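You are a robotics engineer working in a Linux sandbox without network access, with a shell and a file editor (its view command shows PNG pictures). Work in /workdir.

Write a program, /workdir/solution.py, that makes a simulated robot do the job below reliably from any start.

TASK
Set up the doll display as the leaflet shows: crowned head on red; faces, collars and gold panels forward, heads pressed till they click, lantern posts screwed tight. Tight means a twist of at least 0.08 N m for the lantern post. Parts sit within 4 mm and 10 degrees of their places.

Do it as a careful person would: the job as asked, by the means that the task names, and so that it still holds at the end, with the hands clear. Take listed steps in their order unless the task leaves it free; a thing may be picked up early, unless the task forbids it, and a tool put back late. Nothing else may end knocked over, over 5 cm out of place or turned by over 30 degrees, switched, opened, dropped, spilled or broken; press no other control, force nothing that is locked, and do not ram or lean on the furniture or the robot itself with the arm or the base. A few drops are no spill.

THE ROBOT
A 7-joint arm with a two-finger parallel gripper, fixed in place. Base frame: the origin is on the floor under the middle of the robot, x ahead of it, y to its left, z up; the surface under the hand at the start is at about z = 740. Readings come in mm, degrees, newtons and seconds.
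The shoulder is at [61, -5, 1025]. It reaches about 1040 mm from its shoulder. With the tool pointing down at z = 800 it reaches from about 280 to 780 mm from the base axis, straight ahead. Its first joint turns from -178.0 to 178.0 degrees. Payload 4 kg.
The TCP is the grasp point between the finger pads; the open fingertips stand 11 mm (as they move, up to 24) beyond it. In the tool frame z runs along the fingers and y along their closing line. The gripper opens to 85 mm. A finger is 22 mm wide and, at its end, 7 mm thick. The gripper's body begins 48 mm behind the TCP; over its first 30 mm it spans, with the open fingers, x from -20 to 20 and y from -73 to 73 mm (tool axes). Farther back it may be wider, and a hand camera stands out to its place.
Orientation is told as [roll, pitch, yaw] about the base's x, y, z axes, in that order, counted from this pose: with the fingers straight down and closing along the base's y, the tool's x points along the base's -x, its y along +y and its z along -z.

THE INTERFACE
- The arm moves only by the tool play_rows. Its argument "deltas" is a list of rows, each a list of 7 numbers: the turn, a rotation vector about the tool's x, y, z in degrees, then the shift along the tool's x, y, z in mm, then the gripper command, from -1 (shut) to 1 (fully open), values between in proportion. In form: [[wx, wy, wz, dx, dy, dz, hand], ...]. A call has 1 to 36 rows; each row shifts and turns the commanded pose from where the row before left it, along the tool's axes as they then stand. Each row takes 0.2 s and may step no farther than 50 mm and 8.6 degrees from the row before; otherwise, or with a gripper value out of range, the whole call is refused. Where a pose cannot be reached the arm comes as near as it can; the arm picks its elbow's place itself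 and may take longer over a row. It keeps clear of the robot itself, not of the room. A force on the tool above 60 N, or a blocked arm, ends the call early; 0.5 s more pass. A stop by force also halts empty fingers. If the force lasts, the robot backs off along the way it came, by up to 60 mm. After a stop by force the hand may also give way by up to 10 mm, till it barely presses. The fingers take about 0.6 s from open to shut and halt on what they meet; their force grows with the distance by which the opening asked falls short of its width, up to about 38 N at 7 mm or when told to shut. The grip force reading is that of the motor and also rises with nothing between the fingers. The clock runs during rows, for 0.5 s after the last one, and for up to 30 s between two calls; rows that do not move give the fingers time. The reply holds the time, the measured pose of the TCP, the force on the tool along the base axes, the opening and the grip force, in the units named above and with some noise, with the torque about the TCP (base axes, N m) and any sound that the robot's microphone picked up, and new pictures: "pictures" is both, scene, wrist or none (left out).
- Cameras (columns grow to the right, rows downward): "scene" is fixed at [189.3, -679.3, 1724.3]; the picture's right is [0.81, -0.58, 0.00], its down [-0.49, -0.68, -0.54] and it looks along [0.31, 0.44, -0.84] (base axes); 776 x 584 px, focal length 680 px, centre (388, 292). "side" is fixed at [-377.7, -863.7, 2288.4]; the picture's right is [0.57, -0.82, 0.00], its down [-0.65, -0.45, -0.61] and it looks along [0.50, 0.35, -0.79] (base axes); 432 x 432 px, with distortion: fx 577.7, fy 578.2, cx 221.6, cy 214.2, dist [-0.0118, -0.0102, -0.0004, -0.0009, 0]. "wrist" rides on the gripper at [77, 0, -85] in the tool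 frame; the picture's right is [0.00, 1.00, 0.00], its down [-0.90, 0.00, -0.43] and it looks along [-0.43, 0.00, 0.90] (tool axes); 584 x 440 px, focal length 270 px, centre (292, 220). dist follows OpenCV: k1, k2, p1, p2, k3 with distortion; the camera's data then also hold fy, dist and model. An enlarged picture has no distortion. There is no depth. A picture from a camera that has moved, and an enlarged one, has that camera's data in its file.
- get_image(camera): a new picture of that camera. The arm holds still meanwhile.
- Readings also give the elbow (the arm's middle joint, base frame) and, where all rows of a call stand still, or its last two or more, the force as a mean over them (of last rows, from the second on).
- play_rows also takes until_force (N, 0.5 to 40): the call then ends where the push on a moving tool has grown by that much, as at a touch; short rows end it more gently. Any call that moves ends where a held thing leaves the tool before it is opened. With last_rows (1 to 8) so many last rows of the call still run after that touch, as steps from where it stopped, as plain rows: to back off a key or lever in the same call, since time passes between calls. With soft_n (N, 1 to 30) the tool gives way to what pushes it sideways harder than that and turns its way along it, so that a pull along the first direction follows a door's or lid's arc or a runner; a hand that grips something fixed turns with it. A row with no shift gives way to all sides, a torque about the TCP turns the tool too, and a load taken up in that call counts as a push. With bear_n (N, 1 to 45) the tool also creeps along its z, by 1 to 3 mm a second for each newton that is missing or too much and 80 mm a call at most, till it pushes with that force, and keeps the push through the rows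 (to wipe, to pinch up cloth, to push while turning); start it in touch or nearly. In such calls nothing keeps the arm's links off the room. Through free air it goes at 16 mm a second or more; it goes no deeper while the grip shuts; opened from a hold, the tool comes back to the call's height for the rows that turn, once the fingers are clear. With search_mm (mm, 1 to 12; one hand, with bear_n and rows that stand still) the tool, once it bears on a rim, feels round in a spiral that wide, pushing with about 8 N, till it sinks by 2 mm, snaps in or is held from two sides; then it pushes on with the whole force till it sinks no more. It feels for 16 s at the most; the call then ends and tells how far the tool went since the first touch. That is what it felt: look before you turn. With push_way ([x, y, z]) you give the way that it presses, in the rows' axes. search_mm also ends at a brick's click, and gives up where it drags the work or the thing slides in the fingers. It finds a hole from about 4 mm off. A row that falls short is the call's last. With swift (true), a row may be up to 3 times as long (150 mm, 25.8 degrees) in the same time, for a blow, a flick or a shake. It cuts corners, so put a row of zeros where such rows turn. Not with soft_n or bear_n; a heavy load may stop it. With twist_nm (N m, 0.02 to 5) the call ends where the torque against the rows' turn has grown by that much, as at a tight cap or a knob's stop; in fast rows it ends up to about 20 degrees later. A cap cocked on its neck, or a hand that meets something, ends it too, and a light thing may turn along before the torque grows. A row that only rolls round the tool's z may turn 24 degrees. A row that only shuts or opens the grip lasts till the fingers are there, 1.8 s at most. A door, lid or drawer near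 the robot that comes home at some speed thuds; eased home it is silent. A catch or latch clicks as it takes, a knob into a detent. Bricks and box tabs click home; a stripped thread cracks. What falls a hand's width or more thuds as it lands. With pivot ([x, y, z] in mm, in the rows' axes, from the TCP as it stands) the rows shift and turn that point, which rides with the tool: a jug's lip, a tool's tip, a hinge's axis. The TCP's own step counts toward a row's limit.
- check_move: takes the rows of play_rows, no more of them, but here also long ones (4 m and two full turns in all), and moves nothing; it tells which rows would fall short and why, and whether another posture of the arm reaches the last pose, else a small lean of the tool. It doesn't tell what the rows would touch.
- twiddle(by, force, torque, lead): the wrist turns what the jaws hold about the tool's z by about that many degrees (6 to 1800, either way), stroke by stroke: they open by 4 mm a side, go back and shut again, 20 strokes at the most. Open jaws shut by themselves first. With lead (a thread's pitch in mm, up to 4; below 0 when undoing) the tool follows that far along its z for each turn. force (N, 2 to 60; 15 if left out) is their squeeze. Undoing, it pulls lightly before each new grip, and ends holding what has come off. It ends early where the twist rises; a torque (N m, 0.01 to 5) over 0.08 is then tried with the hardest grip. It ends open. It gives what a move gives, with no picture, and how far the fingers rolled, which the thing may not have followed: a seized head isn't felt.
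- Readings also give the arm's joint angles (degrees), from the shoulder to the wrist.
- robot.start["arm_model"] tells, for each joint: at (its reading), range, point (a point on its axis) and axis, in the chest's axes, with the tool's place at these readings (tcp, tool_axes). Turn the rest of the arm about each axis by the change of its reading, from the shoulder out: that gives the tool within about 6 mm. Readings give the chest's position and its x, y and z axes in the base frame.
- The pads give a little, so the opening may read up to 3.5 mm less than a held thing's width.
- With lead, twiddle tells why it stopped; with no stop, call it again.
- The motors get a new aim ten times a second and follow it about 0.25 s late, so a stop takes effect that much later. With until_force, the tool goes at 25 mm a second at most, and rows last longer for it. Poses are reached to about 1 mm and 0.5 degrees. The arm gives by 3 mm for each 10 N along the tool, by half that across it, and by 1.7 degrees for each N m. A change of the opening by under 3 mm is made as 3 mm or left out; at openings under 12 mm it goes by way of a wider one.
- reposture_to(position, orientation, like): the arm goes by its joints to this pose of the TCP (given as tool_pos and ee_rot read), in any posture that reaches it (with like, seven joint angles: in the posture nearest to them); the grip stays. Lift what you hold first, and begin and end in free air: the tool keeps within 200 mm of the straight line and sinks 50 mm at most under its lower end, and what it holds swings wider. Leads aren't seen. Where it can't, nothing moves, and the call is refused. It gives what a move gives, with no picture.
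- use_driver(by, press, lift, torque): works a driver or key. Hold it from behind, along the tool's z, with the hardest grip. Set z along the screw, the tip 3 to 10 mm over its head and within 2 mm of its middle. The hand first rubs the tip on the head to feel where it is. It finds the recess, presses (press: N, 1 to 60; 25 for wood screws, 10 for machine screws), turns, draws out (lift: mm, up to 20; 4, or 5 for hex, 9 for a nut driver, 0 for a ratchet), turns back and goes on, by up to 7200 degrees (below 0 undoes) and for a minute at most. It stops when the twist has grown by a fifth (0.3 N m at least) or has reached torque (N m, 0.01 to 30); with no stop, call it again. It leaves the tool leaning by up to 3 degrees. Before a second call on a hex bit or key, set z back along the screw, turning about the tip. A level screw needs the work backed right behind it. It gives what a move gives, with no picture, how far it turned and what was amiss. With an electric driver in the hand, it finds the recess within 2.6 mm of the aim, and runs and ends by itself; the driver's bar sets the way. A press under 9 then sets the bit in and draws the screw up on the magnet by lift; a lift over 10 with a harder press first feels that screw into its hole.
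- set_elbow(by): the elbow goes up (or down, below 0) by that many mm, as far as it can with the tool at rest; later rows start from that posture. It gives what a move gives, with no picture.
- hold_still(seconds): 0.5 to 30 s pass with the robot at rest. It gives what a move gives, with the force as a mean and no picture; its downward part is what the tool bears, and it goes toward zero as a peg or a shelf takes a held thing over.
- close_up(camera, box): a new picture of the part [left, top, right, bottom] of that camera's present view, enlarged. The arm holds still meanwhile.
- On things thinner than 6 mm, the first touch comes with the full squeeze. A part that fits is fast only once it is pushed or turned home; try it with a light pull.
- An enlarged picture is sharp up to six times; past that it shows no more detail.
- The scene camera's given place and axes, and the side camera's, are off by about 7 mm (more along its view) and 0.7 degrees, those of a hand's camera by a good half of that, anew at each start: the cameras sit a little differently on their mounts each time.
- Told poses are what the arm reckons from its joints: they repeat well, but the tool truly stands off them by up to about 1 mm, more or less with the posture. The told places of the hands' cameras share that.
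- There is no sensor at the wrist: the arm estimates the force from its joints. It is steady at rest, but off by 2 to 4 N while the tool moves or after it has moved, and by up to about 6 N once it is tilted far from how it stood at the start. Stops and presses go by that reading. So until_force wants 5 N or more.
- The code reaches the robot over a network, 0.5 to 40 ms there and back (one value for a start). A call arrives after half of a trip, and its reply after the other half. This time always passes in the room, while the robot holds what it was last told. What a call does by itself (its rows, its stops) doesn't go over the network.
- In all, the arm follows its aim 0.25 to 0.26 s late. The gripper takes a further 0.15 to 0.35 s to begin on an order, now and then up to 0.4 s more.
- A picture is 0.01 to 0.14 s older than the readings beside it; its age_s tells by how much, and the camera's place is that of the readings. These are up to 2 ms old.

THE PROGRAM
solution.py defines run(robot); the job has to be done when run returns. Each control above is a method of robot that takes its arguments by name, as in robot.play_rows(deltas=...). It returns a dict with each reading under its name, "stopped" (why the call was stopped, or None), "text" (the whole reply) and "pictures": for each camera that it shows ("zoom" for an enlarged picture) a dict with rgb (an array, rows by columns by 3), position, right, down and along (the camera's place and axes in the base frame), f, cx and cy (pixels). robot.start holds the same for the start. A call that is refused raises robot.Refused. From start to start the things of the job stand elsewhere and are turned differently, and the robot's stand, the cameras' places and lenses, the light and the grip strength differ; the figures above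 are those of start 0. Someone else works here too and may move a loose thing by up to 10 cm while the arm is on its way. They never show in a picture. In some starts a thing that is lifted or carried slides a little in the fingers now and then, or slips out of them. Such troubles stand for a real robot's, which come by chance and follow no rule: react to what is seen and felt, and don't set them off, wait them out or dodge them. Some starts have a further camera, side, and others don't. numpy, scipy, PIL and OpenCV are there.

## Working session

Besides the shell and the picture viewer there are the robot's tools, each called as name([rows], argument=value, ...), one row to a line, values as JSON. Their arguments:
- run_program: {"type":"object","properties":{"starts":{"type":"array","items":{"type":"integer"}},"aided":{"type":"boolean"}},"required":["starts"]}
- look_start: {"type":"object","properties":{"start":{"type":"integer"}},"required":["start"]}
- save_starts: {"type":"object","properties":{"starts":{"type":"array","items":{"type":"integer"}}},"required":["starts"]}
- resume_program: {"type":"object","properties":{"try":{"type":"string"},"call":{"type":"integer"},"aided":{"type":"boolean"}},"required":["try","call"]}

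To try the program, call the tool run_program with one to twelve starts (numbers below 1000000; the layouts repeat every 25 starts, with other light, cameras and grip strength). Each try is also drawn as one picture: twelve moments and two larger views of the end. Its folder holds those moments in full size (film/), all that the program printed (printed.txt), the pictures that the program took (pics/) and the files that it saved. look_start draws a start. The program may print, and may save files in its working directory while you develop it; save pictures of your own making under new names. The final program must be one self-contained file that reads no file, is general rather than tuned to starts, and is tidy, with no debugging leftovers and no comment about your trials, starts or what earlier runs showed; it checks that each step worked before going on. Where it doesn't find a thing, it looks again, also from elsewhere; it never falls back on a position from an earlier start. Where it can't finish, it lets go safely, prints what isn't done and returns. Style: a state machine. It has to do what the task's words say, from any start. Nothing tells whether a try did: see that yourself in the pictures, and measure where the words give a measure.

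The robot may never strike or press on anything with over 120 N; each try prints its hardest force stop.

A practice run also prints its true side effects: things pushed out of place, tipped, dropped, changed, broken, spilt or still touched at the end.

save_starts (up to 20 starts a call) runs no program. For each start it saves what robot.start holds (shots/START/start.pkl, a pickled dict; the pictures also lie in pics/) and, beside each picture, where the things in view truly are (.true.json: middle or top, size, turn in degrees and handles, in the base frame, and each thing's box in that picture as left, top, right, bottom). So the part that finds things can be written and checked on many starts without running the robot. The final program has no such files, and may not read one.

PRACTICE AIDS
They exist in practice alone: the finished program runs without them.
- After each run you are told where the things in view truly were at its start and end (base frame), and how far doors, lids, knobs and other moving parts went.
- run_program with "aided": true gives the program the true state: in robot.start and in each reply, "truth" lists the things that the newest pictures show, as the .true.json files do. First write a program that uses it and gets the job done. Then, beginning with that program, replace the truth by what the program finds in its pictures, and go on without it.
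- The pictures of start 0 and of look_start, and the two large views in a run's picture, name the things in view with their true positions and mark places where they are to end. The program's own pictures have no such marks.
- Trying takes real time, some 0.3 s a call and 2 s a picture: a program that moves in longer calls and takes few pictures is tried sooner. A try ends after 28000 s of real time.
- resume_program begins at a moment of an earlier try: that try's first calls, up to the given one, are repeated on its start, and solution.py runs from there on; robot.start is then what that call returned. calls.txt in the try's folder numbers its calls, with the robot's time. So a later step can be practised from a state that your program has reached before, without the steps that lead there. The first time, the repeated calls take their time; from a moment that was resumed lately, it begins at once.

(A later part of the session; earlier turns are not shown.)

```bash
cd /workdir && wc -l src/*.py && ls dev runs
```

```text
  267 src/a_geometry.py
  285 src/b_parts.py
  142 src/c_arm.py
  504 src/d_vision.py
  203 src/e_plan.py
  462 src/f_task.py
 1863 total
dev:
__pycache__
all.sh
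arm1.py
both.sh
brief.sh
bundle.py
cal0.py
col0.py
dry.py
e1.py
e10.py
e11.py
e2.py
e3.py
e4.py
e5.py
e6.py
e7.py
e8.py
e9.py
ed.py
fake.py
fit1.py
handov.py
hooks.py
kin0.py
leaf.py
lib.py
lib0.py
m8.py
m_parts.py
m_plinth.py
m_tex.py
meas.py
mk.sh
reach.py
setup.py
sheet.py
show.py
showlog.py
t1.py
t2.py
t3.py
t_hand.py
util.py
v1.py
v2.py
w0.py
why.py
worlds.py
worlds2.py
x1.py

runs:
003_start0
004_start0
005_start0
006_start0
007_start0
008_start0
009_start0
010_start0
011_start0
012_start0
013_start0
014_start0
015_start0
016_start0
017_start0
018_start1
018_start13
018_start14
018_start15
018_start19
018_start22
018_start3
018_start6
019_start0
020_start0
021_start0
021_start14
021_start3
022_start0
022_start3
023_start0
023_start39
023_start40
023_start44
023_start48
```

```bash
cd /workdir && cat src/a_geometry.py src/b_parts.py src/c_arm.py
```

```text
"""Sets up the doll display as the leaflet shows.

All parts are found by fitting their models to pictures of the hand camera.
Lengths are in mm and angles in degrees; a pose is a 4 x 4 matrix in the base frame.
"""
import itertools
from dataclasses import dataclass

import cv2
import numpy as np
from scipy import ndimage
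from scipy.optimize import least_squares
from scipy.spatial import KDTree
from scipy.spatial.transform import Rotation

TABLE_Z = 740.0
UP = np.array([0.0, 0.0, 1.0])


# ---------------------------------------------------------------------------- poses

def turn(axis, degrees):
    """The pose that turns about a coordinate axis."""
    c, s = np.cos(np.radians(degrees)), np.sin(np.radians(degrees))
    i, j = {"x": (1, 2), "y": (2, 0), "z": (0, 1)}[axis]
    pose = np.eye(4)
    pose[i, i], pose[i, j], pose[j, i], pose[j, j] = c, -s, s, c
    return pose


def shift(x, y=0.0, z=0.0):
    pose = np.eye(4)
    pose[:3, 3] = x, y, z
    return pose


def motion(step):
    """The pose of a shift (step[:3]) and a rotation vector (step[3:]); or the poses of many such steps."""
    step = np.asarray(step, float)
    pose = np.tile(np.eye(4), step.shape[:-1] + (1, 1))
    pose[..., :3, :3] = Rotation.from_rotvec(step[..., 3:], degrees=True).as_matrix()
    pose[..., :3, 3] = step[..., :3]
    return pose


def nudged(pose, step):
    """The pose shifted along, and turned in place about, the base axes."""
    out = pose.copy()
    out[:3, :3] = motion(step)[:3, :3] @ pose[:3, :3]
    out[:3, 3] += step[:3]
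    return out


def difference(pose, origin):
    """The step with which nudged() takes origin to pose."""
    rotation = Rotation.from_matrix(pose[:3, :3] @ origin[:3, :3].T)
    return np.r_[pose[:3, 3] - origin[:3, 3], rotation.as_rotvec(degrees=True)]


def inverse(pose):
    return np.linalg.inv(pose)


def apply(pose, points):
    return np.asarray(points, float) @ pose[:3, :3].T + pose[:3, 3]


def unit(vectors):
    return vectors / np.maximum(np.linalg.norm(vectors, axis=-1, keepdims=True), 1e-9)


def angle_between(a, b):
    return np.degrees(np.arccos(np.clip(unit(a) @ unit(b), -1, 1)))


def heading(vector):
    return np.degrees(np.arctan2(vector[1], vector[0]))


def lean(pose):
    return angle_between(pose[:3, 2], UP)


def wrap(degrees, period=360.0):
    return (degrees + period / 2) % period - period / 2


# ---------------------------------------------------------------------------- solids

def outline(corners, spacing=2.0, closed=True):
    """Points along a polygon, clear of its corners, and their tangents."""
    corners = np.asarray(corners, float)
    ends = np.roll(corners, -1, axis=0)
    points, tangents = [], []
    for a, b in list(zip(corners, ends))[:None if closed else -1]:
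        count = int(np.clip(np.linalg.norm(b - a) / spacing, 5, 40))
        points.append(a + np.outer(np.arange(1, count + 1) / (count + 1), b - a))
        tangents.append(np.tile(unit(b - a), (count, 1)))
    return np.vstack(points), np.vstack(tangents)


def rectangle(width, depth, pose):
    return outline(apply(pose, [(x * width / 2, y * depth / 2, 0) for x, y in ((-1, -1), (1, -1), (1, 1), (-1, 1))]))


def circle(radius, pose):
    angles = np.linspace(0, 2 * np.pi, int(np.clip(4 * radius, 24, 60)), endpoint=False)
    spokes = np.c_[np.cos(angles), np.sin(angles), 0 * angles]
    return apply(pose, radius * spokes), np.cross(UP, spokes) @ pose[:3, :3].T


class Box:
    """A block that stands on the origin of its pose."""

    def __init__(self, size, material, pose=np.eye(4), crisp=True):
        self.half = np.asarray(size, float) / 2
        self.material, self.crisp = material, crisp
        self.pose = pose @ shift(0, 0, self.half[2])
        self.local = inverse(self.pose)
        self.centre, self.radius = self.pose[:3, 3], np.linalg.norm(self.half)
        self.corners = self.half * np.array(list(itertools.product((-1, 1), repeat=3)))

    def contains(self, points):
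        return (np.abs(apply(self.local, points)) < self.half - 0.3).all(axis=-1)

    def surface(self, spacing):
        """Rows of point, normal and area; and the material of each row."""
        rows = []
        for k in range(3):
            i, j = (k + 1) % 3, (k + 2) % 3
            counts = np.ceil(2 * self.half / spacing).astype(int)
            u, v = np.meshgrid(*[((np.arange(counts[n]) + 0.5) / counts[n] * 2 - 1) * self.half[n] for n in (i, j)])
            for side in (-1, 1):
                face = np.zeros((u.size, 7))
                face[:, i], face[:, j], face[:, k], face[:, 3 + k] = u.ravel(), v.ravel(), side * self.half[k], side
                face[:, 6] = 4 * self.half[i] * self.half[j] / u.size
                rows.append(face)
        rows = np.vstack(rows)
        rows[:, :3], rows[:, 3:6] = apply(self.pose, rows[:, :3]), rows[:, 3:6] @ self.pose[:3, :3].T
        return rows, [self.material] * len(rows)

    def edges(self, eye):
        x, y, z = self.half
        lines = [rectangle(2 * x, 2 * y, self.pose @ shift(0, 0, h)) for h in (-z, z)]
        return lines + [outline(apply(self.pose, [(i, j, -z), (i, j, z)]), closed=False) for i in (-x, x) for j in (-y, y)]


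class Lathe:
    """A solid of revolution. Each row of its profile, from the bottom up, is a radius, a height
    and the material of the band that begins there."""

    def __init__(self, profile, pose=np.eye(4), crisp=True):
        self.corners = np.array([row[:2] for row in profile], float)
        self.materials = [row[2] for row in profile[:-1]]
        self.pose, self.local, self.crisp = pose, inverse(pose), crisp
        along = unit(np.diff(self.corners, axis=0))
        self.normals = np.c_[along[:, 1], -along[:, 0]]
        low, high = self.corners[:, 1].min(), self.corners[:, 1].max()
        self.centre = apply(pose, [0, 0, (low + high) / 2])
        self.radius = np.hypot(self.corners[:, 0].max(), (high - low) / 2)
        self.rim = self.bands(2.0)

    def contains(self, points):
        local = apply(self.local, points)
        return np.hypot(local[..., 0], local[..., 1]) + 0.3 < np.interp(
            local[..., 2], self.corners[:, 1] + np.linspace(0.3, -0.3, len(self.corners)) * (self.corners[:, 0] == 0),
            self.corners[:, 0], left=0, right=0)

    def bands(self, spacing):
        """Rows of radius, height, normal (two columns), length and band along the profile."""
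        rows = []
        for k, (a, b) in enumerate(zip(self.corners, self.corners[1:])):
            length = np.linalg.norm(b - a)
            count = int(np.ceil(length / spacing))
            rows += [[*(a + (b - a) * (n + 0.5) / count), *self.normals[k], length / count, k] for n in range(count)]
        return np.array(rows)

    def surface(self, spacing):
        rows, materials = [], []
        for r, z, out, up, length, band in self.bands(spacing):
            count = int(np.ceil(2 * np.pi * r / spacing))
            angles = (np.arange(count) + z) * 2 * np.pi / count
            c, s, one = np.cos(angles), np.sin(angles), np.ones(count)
            rows.append(np.c_[r * c, r * s, z * one, out * c, out * s, up * one, 2 * np.pi * r * length / count * one])
            materials += [self.materials[int(band)]] * count
        rows = np.vstack(rows)
        rows[:, :3], rows[:, 3:6] = apply(self.pose, rows[:, :3]), rows[:, 3:6] @ self.pose[:3, :3].T
        return rows, materials

    def edges(self, eye):
        """The sharp rings, and the limb as it is seen from the eye."""
        sharp = np.sum(self.normals[1:] * self.normals[:-1], axis=1) < 0.9
        lines = [circle(r, self.pose @ shift(0, 0, z)) for r, z in self.corners[1:-1][sharp]]
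        eye = apply(self.local, eye)
        angles = np.linspace(0, 2 * np.pi, 61)[:, None]
        r, z, out, up = self.rim[:, :4].T
        c, s, one = np.cos(angles), np.sin(angles), np.ones_like(angles)
        grid = np.stack([r * c, r * s, z * one, out * c, out * s, up * one], axis=-1)
        facing = np.sum(grid[..., 3:] * (eye - grid[..., :3]), axis=-1)
        smooth = np.sum(self.rim[1:, 2:4] * self.rim[:-1, 2:4], axis=1) >= 0.9
        for a, b, allowed in ((np.s_[:-1], np.s_[1:], True), (np.s_[:, :-1], np.s_[:, 1:], smooth)):
            crossing = (facing[a] * facing[b] < 0) & allowed
            share = (facing[a][crossing] / (facing[a] - facing[b])[crossing])[:, None]
            limb = grid[a][crossing] * (1 - share) + grid[b][crossing] * share
            tangents = unit(np.cross(limb[:, 3:], eye - limb[:, :3]))
            lines.append((apply(self.pose, limb[:, :3]), tangents @ self.pose[:3, :3].T))
        return lines


def rod(radius, height, material, pose=np.eye(4), chamfer=0.01, crisp=True):
    return Lathe([(0, 0, material), (radius, 0, material), (radius, height - chamfer, material),
                  (radius - chamfer, height, material), (0, height, material)], pose, crisp)


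def arc(radius, half_height, centre, low, high, material, count=14):
    """The profile of a spheroid between two heights."""
    angles = np.linspace(*np.arcsin(np.clip((np.array([low, high]) - centre) / half_height, -1, 1)), count + 1)
    return [(round(radius * np.cos(a), 6), centre + half_height * np.sin(a), material) for a in angles]


def hidden(solids, points, eye):
    """Which points have one of the solids between them and the eye."""
    behind = np.zeros(len(points), bool)
    rays, lengths = unit(eye - points), np.linalg.norm(eye - points, axis=1)
    for solid in solids:
        nearest = np.sum((solid.centre - points) * rays, axis=1)
        miss = np.linalg.norm(points + nearest[:, None] * rays - solid.centre, axis=1)
        near = ~behind & (miss < solid.radius) & (nearest > -solid.radius)
        if near.any():
            first = np.maximum(nearest[near] - solid.radius, 0.8)
            last = np.minimum(nearest[near] + solid.radius, lengths[near])
            steps = first[:, None] + np.outer(last - first, np.linspace(0, 1, 40) ** 1.3)
            behind[near] = solid.contains(points[near, None] + steps[..., None] * rays[near, None]).any(axis=1)
    return behind


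class Shape:
    """A rigid thing: solids, printed or cut lines (marks), and a paint that overrides materials."""

    def __init__(self, solids, marks=(), paint=None):
        self.solids, self.marks, self.paint = solids, list(marks), paint
        self.sampled = {}
        points = self.surface(4.0)[0]
        self.bounds = np.array([points.min(axis=0), points.max(axis=0)])
        self.centre = self.bounds.mean(axis=0)
        self.radius = np.linalg.norm(points - self.centre, axis=1).max()
        self.hull = points[np.unique((points @ np.array(list(itertools.product(range(-2, 3), repeat=3))).T).argmax(axis=0))]

    def edges(self, eye):
        """The points and tangents of the edges that show from the eye."""
        lines = self.marks + [line for solid in self.solids if solid.crisp for line in solid.edges(eye)]
        points, tangents = (np.vstack(column) for column in zip(*lines))
        shown = ~hidden(self.solids, points, eye)
        return points[shown], tangents[shown]

    def surface(self, spacing):
        """Points, normals, areas and materials of the outer surface."""
        if spacing not in self.sampled:
            patches = [solid.surface(spacing) for solid in self.solids]
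            rows = np.vstack([patch[0] for patch in patches])
            materials = np.array(sum((patch[1] for patch in patches), []), object)
            outer = ~np.any([solid.contains(rows[:, :3] + 0.8 * rows[:, 3:6]) for solid in self.solids], axis=0)
            rows, materials = rows[outer], materials[outer]
            if self.paint:
                self.paint(*rows[:, :3].T, materials)
            self.sampled[spacing] = rows[:, :3], rows[:, 3:6], rows[:, 6], materials
        return self.sampled[spacing]


# ---------------------------------------------------------------------------- the kit
# A part's origin is the middle of the face that it is seated on; z is up and -y is its front.

def bearing(x, y):
    """The angle round a part, counted from its front."""
    return np.degrees(np.arctan2(x, -y))


def curve(points):
    points = np.asarray(points, float)
    return points, unit(np.gradient(points, axis=0))


def around(radius, angle, z):
    """The points at these radii, bearings and heights."""
    radius, angle, z = np.broadcast_arrays(radius, np.radians(angle), z)
    return np.c_[radius * np.sin(angle), -radius * np.cos(angle), z]


def bore(radius, chamfer, height):
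    """The marks of a chamfered round hole through a part."""
    rings = (radius + chamfer, 0), (radius, 0.85), (radius, height - 0.85), (radius + chamfer, height)
    return [circle(r, shift(0, 0, z)) for r, z in rings]


def square_bore(width, height):
    return [rectangle(width, width, shift(0, 0, z)) for z in (0, height)]


def tub_shape():
    def paint(x, y, z, material):
        material[np.hypot(x, y) < 4.2] = "any"

    hoops = [circle(14 + 3 * z / 26, shift(0, 0, z)) for z in (4.7, 6.3, 18.7, 20.3)]
    wall = Lathe([(0, 0, "wood"), (14, 0, "wood"), (17, 26, "wood"), (0, 26, "wood")])
    return Shape([wall], bore(4.2, 1.05, 26) + hoops, paint)


def post_shape():
    return Shape([Lathe([(0, 0, "black"), (12.35, 0, "black"), (12.35, 7.5, "black"), (9.15, 13.7, "black"),
                         (6.7, 13.7, "black"), (6.7, 58, "gold"), (10.8, 64, "gold"), (2.85, 64, "gold"),
                         (2.85, 82.9, "gold"), (2.05, 83.7, "gold"), (0, 83.7, "gold")])])


def mat_shape():
    def paint(x, y, z, material):
        material[(abs(y) > 23.7) | (np.maximum(abs(x), abs(y)) < 4.5)] = "any"

    return Shape([Box((69.6, 47.6, 13.7), "rush")], square_bore(8.85, 13.7), paint)


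def body_shape(cloth):
    def girth(z):
        return 25.9 * np.sqrt(1 - ((z - 14) / 31) ** 2)

    def collar(angle):
        return 27.5 + 14 * abs(angle) / 87

    def paint(x, y, z, material):
        angle = bearing(x, y)
        robe = material == cloth
        material[robe & (abs(angle) < 45) & (z < 22)] = "any"
        material[robe & (abs(angle) < 87) & (abs(z - collar(angle) + 3.7) < 1.2)] = "gold"
        material[robe & (abs(angle) < 87) & (abs(z - collar(angle)) < 1.2)] = "white"
        material[np.maximum(abs(x), abs(y)) < 4.3] = "any"

    heights = np.linspace(16, 41, 22)
    seams = [curve(around(girth(heights) + 0.3, angle + np.degrees(side / girth(heights)), heights))
             for angle in (-150, -90, 90, 150) for side in (-0.55, 0.55)]
    robe = Lathe([(0, 0, "any")] + arc(25.9, 23, 14, 0, 14, cloth, 5)[:-1] + arc(25.9, 31, 14, 14, 42.9, cloth)[:-1]
                 + [(9.3, 43.2, "wood"), (0, 43.2, "wood")])
    return Shape([robe], square_bore(8.55, 43.2) + seams, paint)


def head_shape(headgear, nape):
    """nape is the height at which the hair ends behind."""
    def girth(z):
        return np.sqrt(14.7 ** 2 - (z - 15.8) ** 2)

    def paint(x, y, z, material):
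        material[(material == "black") & (z < np.where(abs(bearing(x, y)) < 62, 21.7, nape))] = "white"
< truncated lines 351-364 >
...(0, 29, "gold"), (6.2, 29, "gold"), (8.75, 35.2, "gold"), (0, 35.2, "gold")]), spikes]


def cap():
    tail = Box((7, 2.2, 19), "black", shift(0, 5, 33.4))
    return [Lathe([(0, 29, "black"), (7, 29, "black"), (5.3, 36, "black"), (0, 36, "black")]), tail]


def globe_shape():
    def paint(x, y, z, material):
        material[np.hypot(x, y) < 4] = "any"

    paper = Lathe([(0, 0, "white")] + arc(21, 21, 17, 0, 34, "white") + [(0, 34, "white")])
    return Shape([paper], bore(3.35, 1.05, 34), paint)


def tree_shape(leaves):
    return Shape([rod(3.9, 31, "bark"), Lathe(arc(20, 20, 49.5, 29.5, 69.5, leaves, 20))])


def panel_shape():
    def paint(x, y, z, material):
        material[(y < -2.8) & (abs(x) < 37) & (abs(z - 62.2) < 58)] = "gilt"

    return Shape([Box((81.7, 5.8, 124.5), "black")], paint=paint)


STUDS = [shift(x, -8) for x in (-133, 133)]
DOWELS = [shift(x, -60) for x in (-82, 82)]
PEGS = [shift(x, 8) for x in (-42, 42)]
SLOTS = [shift(0, 72), shift(-87.75, 56.05) @ turn("z", 20), shift(87.75, 56.05) @ turn("z", -20)]
BLOCK_HOLES = [shift(x, y, 20) for x in (-30, 30) for y in (-30, 30)]
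RACK_SLOTS = [shift(0, y, 4) for y in (-50, 0, 50)]


def plinth_shape():
    """The origin is the middle of the felt."""
    def paint(x, y, z, material):
        material[(abs(z) < 0.1) & (abs(x) < 154) & (abs(y) < 84)] = "felt"

    solids = [Box((320, 180, 24), "black", shift(0, 0, -24), crisp=False)]
    solids += [rod(3, 11.6, "gold", stud, 0.9) for stud in STUDS] + [rod(4, 9.2, "wood", dowel, 0.7) for dowel in DOWELS]
    solids += [Box((8.4, 8.4, 30), "wood", peg) for peg in PEGS] + [Box((90, 16, 15.3), "black", slot) for slot in SLOTS]
    return Shape(solids, [rectangle(308, 168.2, np.eye(4))], paint)


def leaflet_shape():
    """The origin is the middle of the lower edge."""
    def paint(x, y, z, material):
        material[(z > 14) & (z < 75) & (abs(x) < 60) | (z > 14) & (z < 60) & (abs(x + 135) < 40)] = "any"
        material[(x > 78) & (x < 200) & (z > 10) & (z < 66) & (y < z * np.tan(np.radians(30.5)) + 1)] = "felt"

    board = Box((420, 12, 300), "white", turn("x", -30.5) @ shift(0, 6), crisp=False)
    return Shape([board], [rectangle(420, 300, turn("x", 59.5) @ shift(0, 150))], paint)


@dataclass(frozen=True)
class Grip:
    """A way to pinch a part across its axis."""
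    height: float
    width: float
    depths: tuple                  # how far the fingertips may pass the axis, the best first
    yaws: tuple = ()               # of the tool about the part's axis; any if none is given
    pitches: tuple = (0, 135)      # the least and the most between the tool's axis and the part's

    def tool(self, yaw, pitch):
        """The tool's pose in the part's frame."""
        return tool_at((0, 0, self.height), yaw, pitch) @ shift(0, 0, self.depths[0] - fingertip(self.width))


@dataclass(eq=False)
class Kind:
    name: str
    shape: Shape
    colour: str                    # the material by which it is spotted
    period: float = 0              # the turn after which it looks the same; 0 if it is round
    grips: tuple = ()
    lead: float = 0                # how far above its seat it meets what holds it
    rests: tuple = (np.eye(4),)    # how it can lie on a flat top
    usual: int = 1                 # how many of these ways, counted from the first, it comes in
    proud: float = 0               # how far above its seat it stands till it is pressed or screwed
    plain: float = 1               # the share of its surface that is free of ornaments

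    def __post_init__(self):
        points, _, areas, materials = self.shape.surface(4.0)
        self.patch = np.average(points, axis=0, weights=areas * (materials == self.colour))
        self.patch_radius = np.sqrt(areas[materials == self.colour].sum()) / 3


@dataclass(eq=False)
class Thing:
    kind: Kind
    place: np.ndarray = None       # its pose in the frame of its holder, or in the base frame; None if unknown
    holder: object = None          # the thing or the arm that it moves with

    @property
    def known(self):
        return self.place is not None and getattr(self.holder, "known", True)

    @property
    def pose(self):
        return self.place if self.holder is None else self.holder.pose @ self.place

    @pose.setter
    def pose(self, pose):
        self.place = pose if self.holder is None else inverse(self.holder.pose) @ pose

    @property
    def centre(self):
        return apply(self.pose, self.kind.shape.centre)

    def hand_over(self, holder):
        pose, self.holder = self.pose, holder
        self.pose = pose


def lying(tilt, height, radius, roll=0.0):
    """A part tipped by an angle, with its axis this radius above the top at this height on it."""
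    return shift(0, 0, radius) @ turn("x", tilt) @ shift(0, 0, -height) @ turn("z", roll)


def body_kind(name, cloth):
    return Kind(name, body_shape(cloth), cloth, 360, (Grip(14, 51.8, (10, 7)),), 18.5,
                (np.eye(4), lying(180, 21.6, 21.6), lying(90, 14, 25.9)), plain=0.6)


def head_kind(name, shape):
    rests = tuple(lying(tilt, 15.8, 14.7, roll) for tilt in (90, 70, 110) for roll in range(90, 450, 45))
    return Kind(name, shape, "black", 360, (Grip(15.8, 29.4, (12, 8, 5)),), 13.5, rests, 8, 4.5)


def tree_kind(name, leaves):
    return Kind(name, tree_shape(leaves), leaves, 0, (Grip(49.5, 40, (15, 10, 6)),), 16.8,
                (np.eye(4), lying(71, 49.5, 20)), plain=0.85)


PLINTH = Kind("plinth", plinth_shape(), "felt", 360, rests=(shift(0, 0, 24),))
LEAFLET = Kind("leaflet", leaflet_shape(), "felt", 360)
BLOCK = Kind("block", Shape([Box((110, 110, 20), "wood")], [circle(4.45, hole) for hole in BLOCK_HOLES]), "wood", 90)
RACK = Kind("rack", Shape([Box((106.6, 136.3, 26), "wood")]), "wood", 360)
TUB = Kind("tub", tub_shape(), "wood", 0, (Grip(24, 34, (18, 14, 10, 6)),), 9.2,
           (np.eye(4), lying(180, 13, 13), lying(83.4, 13, 15.4)))
POST = Kind("lantern post", post_shape(), "black", 0,
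            (Grip(63, 21.6, (10, 6), pitches=(0, 40)), Grip(38, 13.4, (10, 6, 4, 2), pitches=(32, 135))), 11.6,
            (lying(91.3, 38, 11.5), np.eye(4)), proud=4.5)
MAT = Kind("mat", mat_shape(), "rush", 180,
           (Grip(7, 47.6, (4.5, 2, 0, -2), (0, 180)), Grip(7, 69.6, (4.5, 2, 0, -2), (90, 270))), 32,
           (np.eye(4), lying(90, 6.85, 23.8)))
BLUE_BODY, RED_BODY = body_kind("blue body", "blue"), body_kind("red body", "red")
CAPPED_HEAD = head_kind("capped head", head_shape(cap(), 9.7))
CROWNED_HEAD = head_kind("crowned head", head_shape(crown(), 3.2))
GLOBE = Kind("lantern globe", globe_shape(), "white", 0, (Grip(17, 42, (13, 10, 7)),), 19.7, (np.eye(4), lying(90, 17, 21)))
GREEN_TREE, PINK_TREE = tree_kind("green tree", "green"), tree_kind("pink tree", "pink")
PANEL = Kind("screen panel", panel_shape(), "black", 360,
             (Grip(108, 5.8, (10,), (0, 180)), Grip(108, 81.7, (8, 0), (90, 270))), 15,
             (lying(90, 62, 2.9), lying(-90, 62, 2.9)))

HEADS = (CAPPED_HEAD, CROWNED_HEAD)
TREES = (GREEN_TREE, PINK_TREE)

# The parts in the order of the leaflet's steps, with their places on the plinth.
LEAFLET_ORDER = [
    *[(TUB, seat) for seat in DOWELS],
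    *[(POST, seat) for seat in STUDS],
    *[(MAT, seat) for seat in PEGS],
    *[(kind, shift(0, 0, 13.7) @ seat) for kind, seat in zip((BLUE_BODY, RED_BODY), PEGS)],
    *[(kind, shift(0, 0, 56.9) @ seat) for kind, seat in zip(HEADS, PEGS)],
    *[(GLOBE, shift(0, 0, 64) @ seat) for seat in STUDS],
    *[(kind, shift(0, 0, 9.2) @ seat) for kind, seat in zip(TREES, DOWELS)],
    *[(PANEL, seat) for seat in SLOTS],
]


def alike(kind, pose):
    """Poses in which a part looks the same."""
    return [pose @ turn("z", angle) for angle in np.arange(0, 360, kind.period or 15)]


def matched(kind, pose, reference):
    """Of the poses in which a part looks the same, the one that is nearest to the reference."""
    between = inverse(pose) @ reference
    angle = heading([between[0, 0] + between[1, 1], between[1, 0] - between[0, 1]])
    return pose @ turn("z", angle - (wrap(angle, kind.period) if kind.period else 0))


def mismatch(kind, pose, reference):
    """The distance and the angle between two poses of a part, as far as they show."""
    middles = [apply(p, (0, 0, kind.shape.centre[2])) for p in (pose, reference)]
    return np.linalg.norm(np.subtract(*middles)), np.linalg.norm(difference(matched(kind, pose, reference), reference)[3:])


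# ---------------------------------------------------------------------------- the arm
# A posture holds the joints 1, 2, 4, 5, 6 and 7, with the elbow in the arm's upright plane.

SHOULDER = np.array([60.0, 0.0, 1024.7])
UPPER_ARM, FOREARM, WRIST = 420.8, 314.3, 309.5
LIMITS = np.array([[-110, 0, 20, -125, 14, -160], [130, 110, 138, 125, 108, 160]], float)
FULL_GAP = 85.0
FLIP = turn("y", 180)
CAMERA = shift(77, 0, -85) @ turn("y", -25.52) @ turn("z", 90)


class Trouble(Exception):
    """A step did not go as it should."""


def tool_at(point, yaw, pitch=0.0):
    """The tool's pose; with a positive pitch the fingers swing toward the camera's side."""
    return shift(*point) @ turn("z", yaw) @ turn("y", pitch) @ FLIP


def raised(pose, height):
    return shift(0, 0, height) @ pose


def posture(pose):
    """The posture that gives this pose of the tool, or comes nearest to it."""
    wrist = pose[:3, 3] - WRIST * pose[:3, 2] - SHOULDER
    span = np.clip(np.linalg.norm(wrist), UPPER_ARM - FOREARM + 1, UPPER_ARM + FOREARM - 1e-3)
    swing = heading(wrist)
    elbow = np.degrees(np.arccos((span ** 2 - UPPER_ARM ** 2 - FOREARM ** 2) / (2 * UPPER_ARM * FOREARM)))
    lift = np.degrees(np.arctan2(np.hypot(*wrist[:2]), wrist[2])
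                      - np.arccos((UPPER_ARM ** 2 + span ** 2 - FOREARM ** 2) / (2 * UPPER_ARM * span)))
    hand = turn("y", -lift - elbow) @ turn("z", -swing) @ pose
    return np.array([swing, lift, elbow, -heading(hand[:2, 2]), np.degrees(np.arccos(np.clip(hand[2, 2], -1, 1))),
                     -heading([hand[2, 0], -hand[2, 1]])])


def tool_pose(q):
    return (shift(*SHOULDER) @ turn("z", q[0]) @ turn("y", q[1]) @ shift(0, 0, UPPER_ARM) @ turn("y", q[2])
            @ shift(0, 0, FOREARM) @ turn("z", -q[3]) @ turn("y", q[4]) @ turn("z", 180 - q[5]) @ shift(0, 0, WRIST))


def strain(pose):
    """How near a pose comes to the joints' limits; infinite beyond them."""
    share = np.abs(2 * (posture(pose) - LIMITS[0]) / (LIMITS[1] - LIMITS[0]) - 1)
    return np.inf if share.max() > 1 else np.sum(share[2:] ** 4)


def fingertip(gap):
    """How far the fingertips stand beyond the TCP."""
    return np.sqrt(57.15 ** 2 - (37.6 - (FULL_GAP - gap) / 2) ** 2) - 32


def hand_boxes(gap):
    """The hand as boxes (low and high corner) in the tool's frame; all are mirrored in y."""
    y, z = gap / 2, fingertip(gap)
    return np.array([[(-11, y, z - 38), (11, y + 7.5, z)],
                     [(-13, y + 4, z - 38), (13, y + 14, z - 9)],
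                     [(-20, y + 2, z - 58), (20, y + 33, z - 37)],
                     [(-22, 0, -105), (22, 62 + gap / 6, z - 52)],
                     [(-64, 0, -140), (46, 44, -78)],
                     [(46, 0, -125), (106, 20, -74)],
                     [(40, 0, -205), (92, 53, -130)],
                     [(-58, 0, -370), (58, 58, -130)]], float)


class Arm:
    """Moves the robot by poses, and keeps its latest readings."""

    def __init__(self, robot):
        self.robot, self.opening, self.clicked = robot, FULL_GAP, False
        self.read(robot.start)
        self.aim = self.pose

    def read(self, reply):
        self.reply, self.gap, self.joints = reply, reply["finger_gap"], np.array(reply["joint angles"])
        self.clicked |= any(sound in str(reply.get("heard")) for sound in ("snap", "click"))
        self.pose = shift(*reply["tool_pos"])
        self.pose[:3, :3] = Rotation.from_euler("xyz", reply["ee_rot"], degrees=True).as_matrix() @ FLIP[:3, :3]

    def follow(self, path, stride=48.0, sweep=8.4, rest=0, **options):
        """Goes straight from pose to pose. False if a force or a twist ended the move early."""
        rows, at, hand = [], self.aim, float(2 * self.opening / FULL_GAP - 1)
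        for pose in path:
            step = difference(pose, at)
            count = int(max(np.linalg.norm(step[:3]) / stride, np.linalg.norm(step[3:]) / sweep)) + 1
            for _ in range(count):
                local = step.reshape(2, 3)[::-1] @ at[:3, :3] / count
                rows.append(local.ravel().tolist() + [hand])
                at = nudged(at, step / count)
        rows += [[0.0] * 6 + [hand]] * rest
        for first in range(0, len(rows), 36):
            self.read(self.robot.play_rows(deltas=rows[first:first + 36], **options))
            short = any(key.startswith("out of reach") for key in self.reply)
            if short or self.reply["stopped"]:
                self.aim = self.pose
                if short:
                    raise Trouble("a pose was out of reach")
                return False
        # The robot does not tell its commanded pose, so the one kept here is drawn toward the readings.
        self.aim = nudged(at, (1.0 if "bear_n" in options else 0.25) * difference(self.pose, at))
        return True

    def go(self, pose, **options):
        return self.follow([pose], **options)

    def settle(self, pose, **options):
        """Goes to a pose, and corrects what it misses it by."""
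        self.go(pose, **options)
        if np.abs(difference(self.pose, pose)).max() > 0.5:
            self.aim = self.pose
            self.go(pose)

    def set_fingers(self, gap, rest=1):
        self.opening = min(gap, FULL_GAP)
        self.follow([], rest=rest)

    def twist(self, point):
        """The torque on the tool about the vertical through a point."""
        return (self.reply["torque"] + np.cross(self.pose[:3, 3] - point, self.reply["contact_force"]) / 1000)[2]

    def straighten(self):
        """Brings the elbow back into the arm's upright plane."""
        if np.abs(self.joints[4:] - posture(self.pose)[3:]).max() > 22:
            self.read(self.robot.set_elbow(by=200))
            self.aim = self.pose

    def picture(self, box=None):
        """A picture of the hand camera, or an enlarged part of one."""
        reply = self.robot.get_image(camera="wrist") if box is None else self.robot.close_up(camera="wrist", box=box)
        if "tool_pos" in reply:
            self.read(reply)
        return reply["pictures"]["wrist" if box is None else "zoom"]

    def reposture(self, pose):
        """Goes to a pose by the joints, into its plain posture."""
        orientation = Rotation.from_matrix((pose @ FLIP)[:3, :3]).as_euler("xyz", degrees=True)
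        self.read(self.robot.reposture_to(position=pose[:3, 3].tolist(), orientation=orientation.tolist(),
                                          like=np.insert(posture(pose), 2, 0).tolist()))
        self.aim = self.pose
```

```bash
cd /workdir && cat src/e_plan.py
```

```text
# ---------------------------------------------------------------------------- planning

NEAR = 1.5          # the least room between the fingers and anything else, at a part
FREE = 14.0         # the least room on the way
APPROACH = 55.0     # the height from which a part is approached, and to which the hand withdraws
SLACK = 11.0        # how far the fingers open between two strokes of screwing
HOVER = 16.0        # how far above its holder a part is looked at


class Obstacles:
    """The table and the surfaces of things."""

    def __init__(self, things):
        clouds = [apply(thing.pose, thing.kind.shape.surface(4.0)[0]) for thing in things]
        self.points = np.vstack([np.empty((0, 3))] + clouds).astype(np.float32)

    def room(self, pose, boxes, table=True):
        """The distance between boxes at a pose and the nearest obstacle, up to 30 mm."""
        reach = np.abs(boxes[:, :, 1]).max(axis=1)
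        spans = np.stack([boxes[:, :, 0], np.c_[-reach, reach], boxes[:, :, 2]], axis=-1)
        middle, half = apply(pose, spans.mean(axis=1)), (spans[:, 1] - spans[:, 0]) / 2 @ np.abs(pose[:3, :3].T)
        low, high = (middle - half).min(axis=0), (middle + half).max(axis=0)
        near = self.points[self.points[:, 2] > low[2] - 30]
        near = near[(near[:, 0] > low[0] - 30) & (near[:, 0] < high[0] + 30)
                    & (near[:, 1] > low[1] - 30) & (near[:, 1] < high[1] + 30)]
        x, y, z = apply(inverse(pose), near).T
        y = np.abs(y)
        room = min(30.0, low[2] - TABLE_Z) if table else 30.0
        for (x0, y0, z0), (x1, y1, z1) in boxes:
            across = y - y1 if y0 <= 0 else np.maximum(y0 - y, y - y1)
            distance = np.maximum(np.maximum(np.maximum(x0 - x, x - x1), np.maximum(z0 - z, z - z1)), across)
            room = distance.min(initial=room)
        return room

    def room_above(self, pose, gap, height, least):
        """The least room for the hand between a pose and a height above it."""
        boxes, room = hand_boxes(gap), np.inf
        for rise in np.linspace(0, height, int(height / 12) + 2):
            room = min(room, self.room(raised(pose, rise), boxes))
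            if room < least:
                break
        return room


def swing(start, end, density=1):
    """The poses on the way between two postures, a row apart or closer."""
    a, b = posture(start), posture(end)
    coarse = [tool_pose(q) for q in np.linspace(a, b, 7)]
    steps = np.array([difference(p, q) for p, q in zip(coarse, coarse[1:])])
    rows = 6 * max(np.linalg.norm(steps[:, :3], axis=1).max() / 46, np.linalg.norm(steps[:, 3:], axis=1).max() / 8)
    return [tool_pose(q) for q in np.linspace(a, b, density * int(rows + 1) + 1)[1:]]


def route(start, end, obstacles, gap, load=None):
    """A free way between two poses of the tool; load is a held part with its pose in the tool's frame."""
    boxes = hand_boxes(gap)

    def room(pose):
        hand = obstacles.room(pose, boxes)
        return hand if load is None else min(hand, obstacles.room(pose @ load.pose, load.kind.shape.bounds[None]))

    def ways_out(pose):
        """Ways from a pose into free air: straight up, then by drawing the arm in."""
        ways, least = [], min(room(pose) - 0.5, NEAR)
        for height in range(0, 201, 20):
            top = raised(pose, height)
            if height and (np.isinf(strain(top)) or room(top) < least):
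                break
            if room(top) >= FREE:
                ways.append([top] if height else [])
        ways = ways[:2] + ways[3::2]
        for way in ways[:2] + ways[-1:]:
            last = (way or [pose])[-1]
            q = posture(last)
            for share in (0.35, 0.7, 1.0):
                path = swing(last, tool_pose(q + share * (np.array([q[0], 10, 80, 0, 90, q[5]]) - q)))
                if min(map(room, path)) >= FREE:
                    ways.append(way + path)
        return [[pose] + way for way in ways]

    def length(path):
        return sum(np.linalg.norm(p[:3, 3] - q[:3, 3]) for p, q in zip(path, path[1:]))

    pairs = list(itertools.product(ways_out(start), ways_out(end)))
    for out, back in sorted(pairs, key=lambda pair: length(pair[0]) + length(pair[1])):
        if all(room(pose) >= FREE for pose in swing(out[-1], back[-1], 2)):
            return out[1:] + swing(out[-1], back[-1]) + back[-2::-1]
    raise Trouble("there is no free way")


def viewpoints(target, distance, spin=0.0, tilts=(10, 20, 30, 40, 0)):
    """Poses within reach from which the camera sees a point, above the fingers."""
    for tilt in tilts:
        tool = tool_at((0, 0, 0), heading(target - SHOULDER) + 180, tilt) @ turn("z", spin)
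        tool = shift(*target - apply(tool @ CAMERA, distance * unit(np.array([0, -0.3, 1.0])))) @ tool
        if np.isfinite(strain(tool)):
            yield tool


def survey_poses(offset=0.0):
    """An outer and an inner sweep, which show all of the table that the arm reaches."""
    bearings, poses = np.arange(-70, 81, 30) + offset, []
    for radius, distance, tilt, sweep in ((730, 440, 25, bearings), (450, 420, 10, bearings[::-1])):
        for angle in sweep:
            poses += viewpoints(apply(shift(*SHOULDER[:2]) @ turn("z", angle), (radius, 0, TABLE_Z)), distance, tilts=[tilt])
    return poses


@dataclass
class Transfer:
    grip: Grip
    grasp: np.ndarray  # the tool's pose in the part's frame
    goal: np.ndarray
    gaps: tuple        # the fingers' openings before the part is taken and after it is set down
    cost: float


def grasps(kind, pose):
    """The grasps of a part at this pose in which the fingers close about level and point downward."""
    up = pose[2, :3]
    level = heading(up) if np.hypot(up[0], up[1]) > 0.1 else 0.0
    for grip in kind.grips:
        for yaw in grip.yaws or level + np.arange(0, 360, 15):
            if abs(turn("z", yaw)[:3, 1] @ up) < 0.2:
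                for pitch in np.arange(-135, 136, 7.5):
                    if grip.pitches[0] <= abs(pitch) <= grip.pitches[1] and grip.tool(yaw, pitch)[:3, 2] @ up < -0.4:
                        yield grip, grip.tool(yaw, pitch)


def awkwardness(tool):
    """What speaks against working at this pose of the tool, and rising from it."""
    return max(strain(tool), strain(raised(tool, APPROACH))) + ((180 - lean(tool)) / 35) ** 2


def stance(thing, tool, width, obstacles, least):
    """The best opening of the fingers round a part, and the room that they have then."""
    own, options = Obstacles([thing]), [(-1.0, 0.0)]
    if obstacles.room(tool, hand_boxes(width)) >= least and own.room(tool, hand_boxes(width + 4)) >= least - NEAR:
        for gap in sorted({min(width + slack, FULL_GAP) for slack in (7, 13, 22)}):
            room = own.room_above(tool, gap, APPROACH, least)
            if room >= least:
                options.append((min(room, obstacles.room_above(tool, gap, APPROACH, least) + 0.01 * room), gap))
    return max(options)[::-1]


def plan_transfer(thing, goals, others, held=None):
    """The best way to take a part and set it at one of these poses in one grasp, if there is any.
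    held is the grip of a part that is in the hand already."""
    kind, obstacles, options, least = thing.kind, Obstacles(others), [], 0.1 if held else NEAR
    for grip, grasp in [(held, inverse(thing.place))] if held else grasps(kind, thing.pose):
        cost = 0 if held else awkwardness(thing.pose @ grasp) + kind.grips.index(grip)
        for goal in goals if np.isfinite(cost) else ():
            tool = goal @ grasp
            if abs(tool[2, 1]) < 0.3 and tool[2, 2] < -0.4:
                options.append((cost + awkwardness(tool), grip, grasp, goal))
    best, stances = None, {}
    for cost, grip, grasp, goal in sorted(options, key=lambda option: option[0]):
        if cost > (best.cost if best else 1e9) - 0.3:
            break
        for rank, depth in enumerate(grip.depths[:1 if held else None]):
            deep, ends = grasp @ shift(0, 0, depth - grip.depths[0]), []
            for pose in [goal] if held else [thing.pose, goal]:
                key = (pose @ deep).round(1).tobytes()
                if key not in stances:
                    stances[key] = stance(Thing(kind, pose), pose @ deep, grip.width, obstacles, least)
                if stances[key][1] < least:
                    break
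                ends.append(stances[key])
            else:
                total = cost + 0.3 * rank + sum(2 / room - 0.18 for _, room in ends)
                if best is None or total < best.cost:
                    best = Transfer(grip, deep, goal, (ends[0][0], ends[-1][0]), total)
    return best


def free_spots(near, things, table):
    """Two places on the table with room around them, in easy reach and not far from a point."""
    grid = floor_plan(0)[::5, ::5].reshape(-1, 3)
    grid = grid[[inset(table, point) > 70 for point in grid]]
    clearance = KDTree(Obstacles(things).points[:, :2]).query(grid[:, :2])[0]
    worth = np.minimum(clearance, 110) - 0.25 * abs(np.linalg.norm((grid - SHOULDER)[:, :2], axis=1) - 520) \
        - 0.02 * np.linalg.norm(grid - near, axis=1)
    first = grid[worth.argmax()]
    return first, grid[(worth - 1000 * (np.linalg.norm(grid - first, axis=1) < 150)).argmax()]


def plan_strokes(post, others):
    """The pitch of the tool and its yaws, from first to last, for the strokes that screw a post down."""
    grip, obstacles, options = POST.grips[0], Obstacles(others), []
    boxes, yaws = hand_boxes(grip.width + SLACK), np.arange(720, 0, -7.5)
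    for pitch in (0, 10, 20, 30, 37, -10, -20, -30, -37):
        tools = [post.pose @ grip.tool(yaw, pitch) for yaw in yaws[:48]]
        free = [np.isfinite(strain(tool)) and obstacles.room(tool, boxes) > 5 for tool in tools] * 2
        for first in range(48):
            if free[first] and np.isfinite(strain(raised(tools[first], APPROACH))):
                count = min((free[first:] + [False]).index(False), 37)
                options.append((count * (1 if pitch else 2.5) - 0.1 * abs(pitch), pitch, yaws[first:first + count]))
    _, pitch, yaws = max(options, key=lambda option: option[0], default=(0, 0, ()))
    if len(yaws) < 5:
        raise Trouble("there is no room to turn the post")
    return pitch, yaws
```

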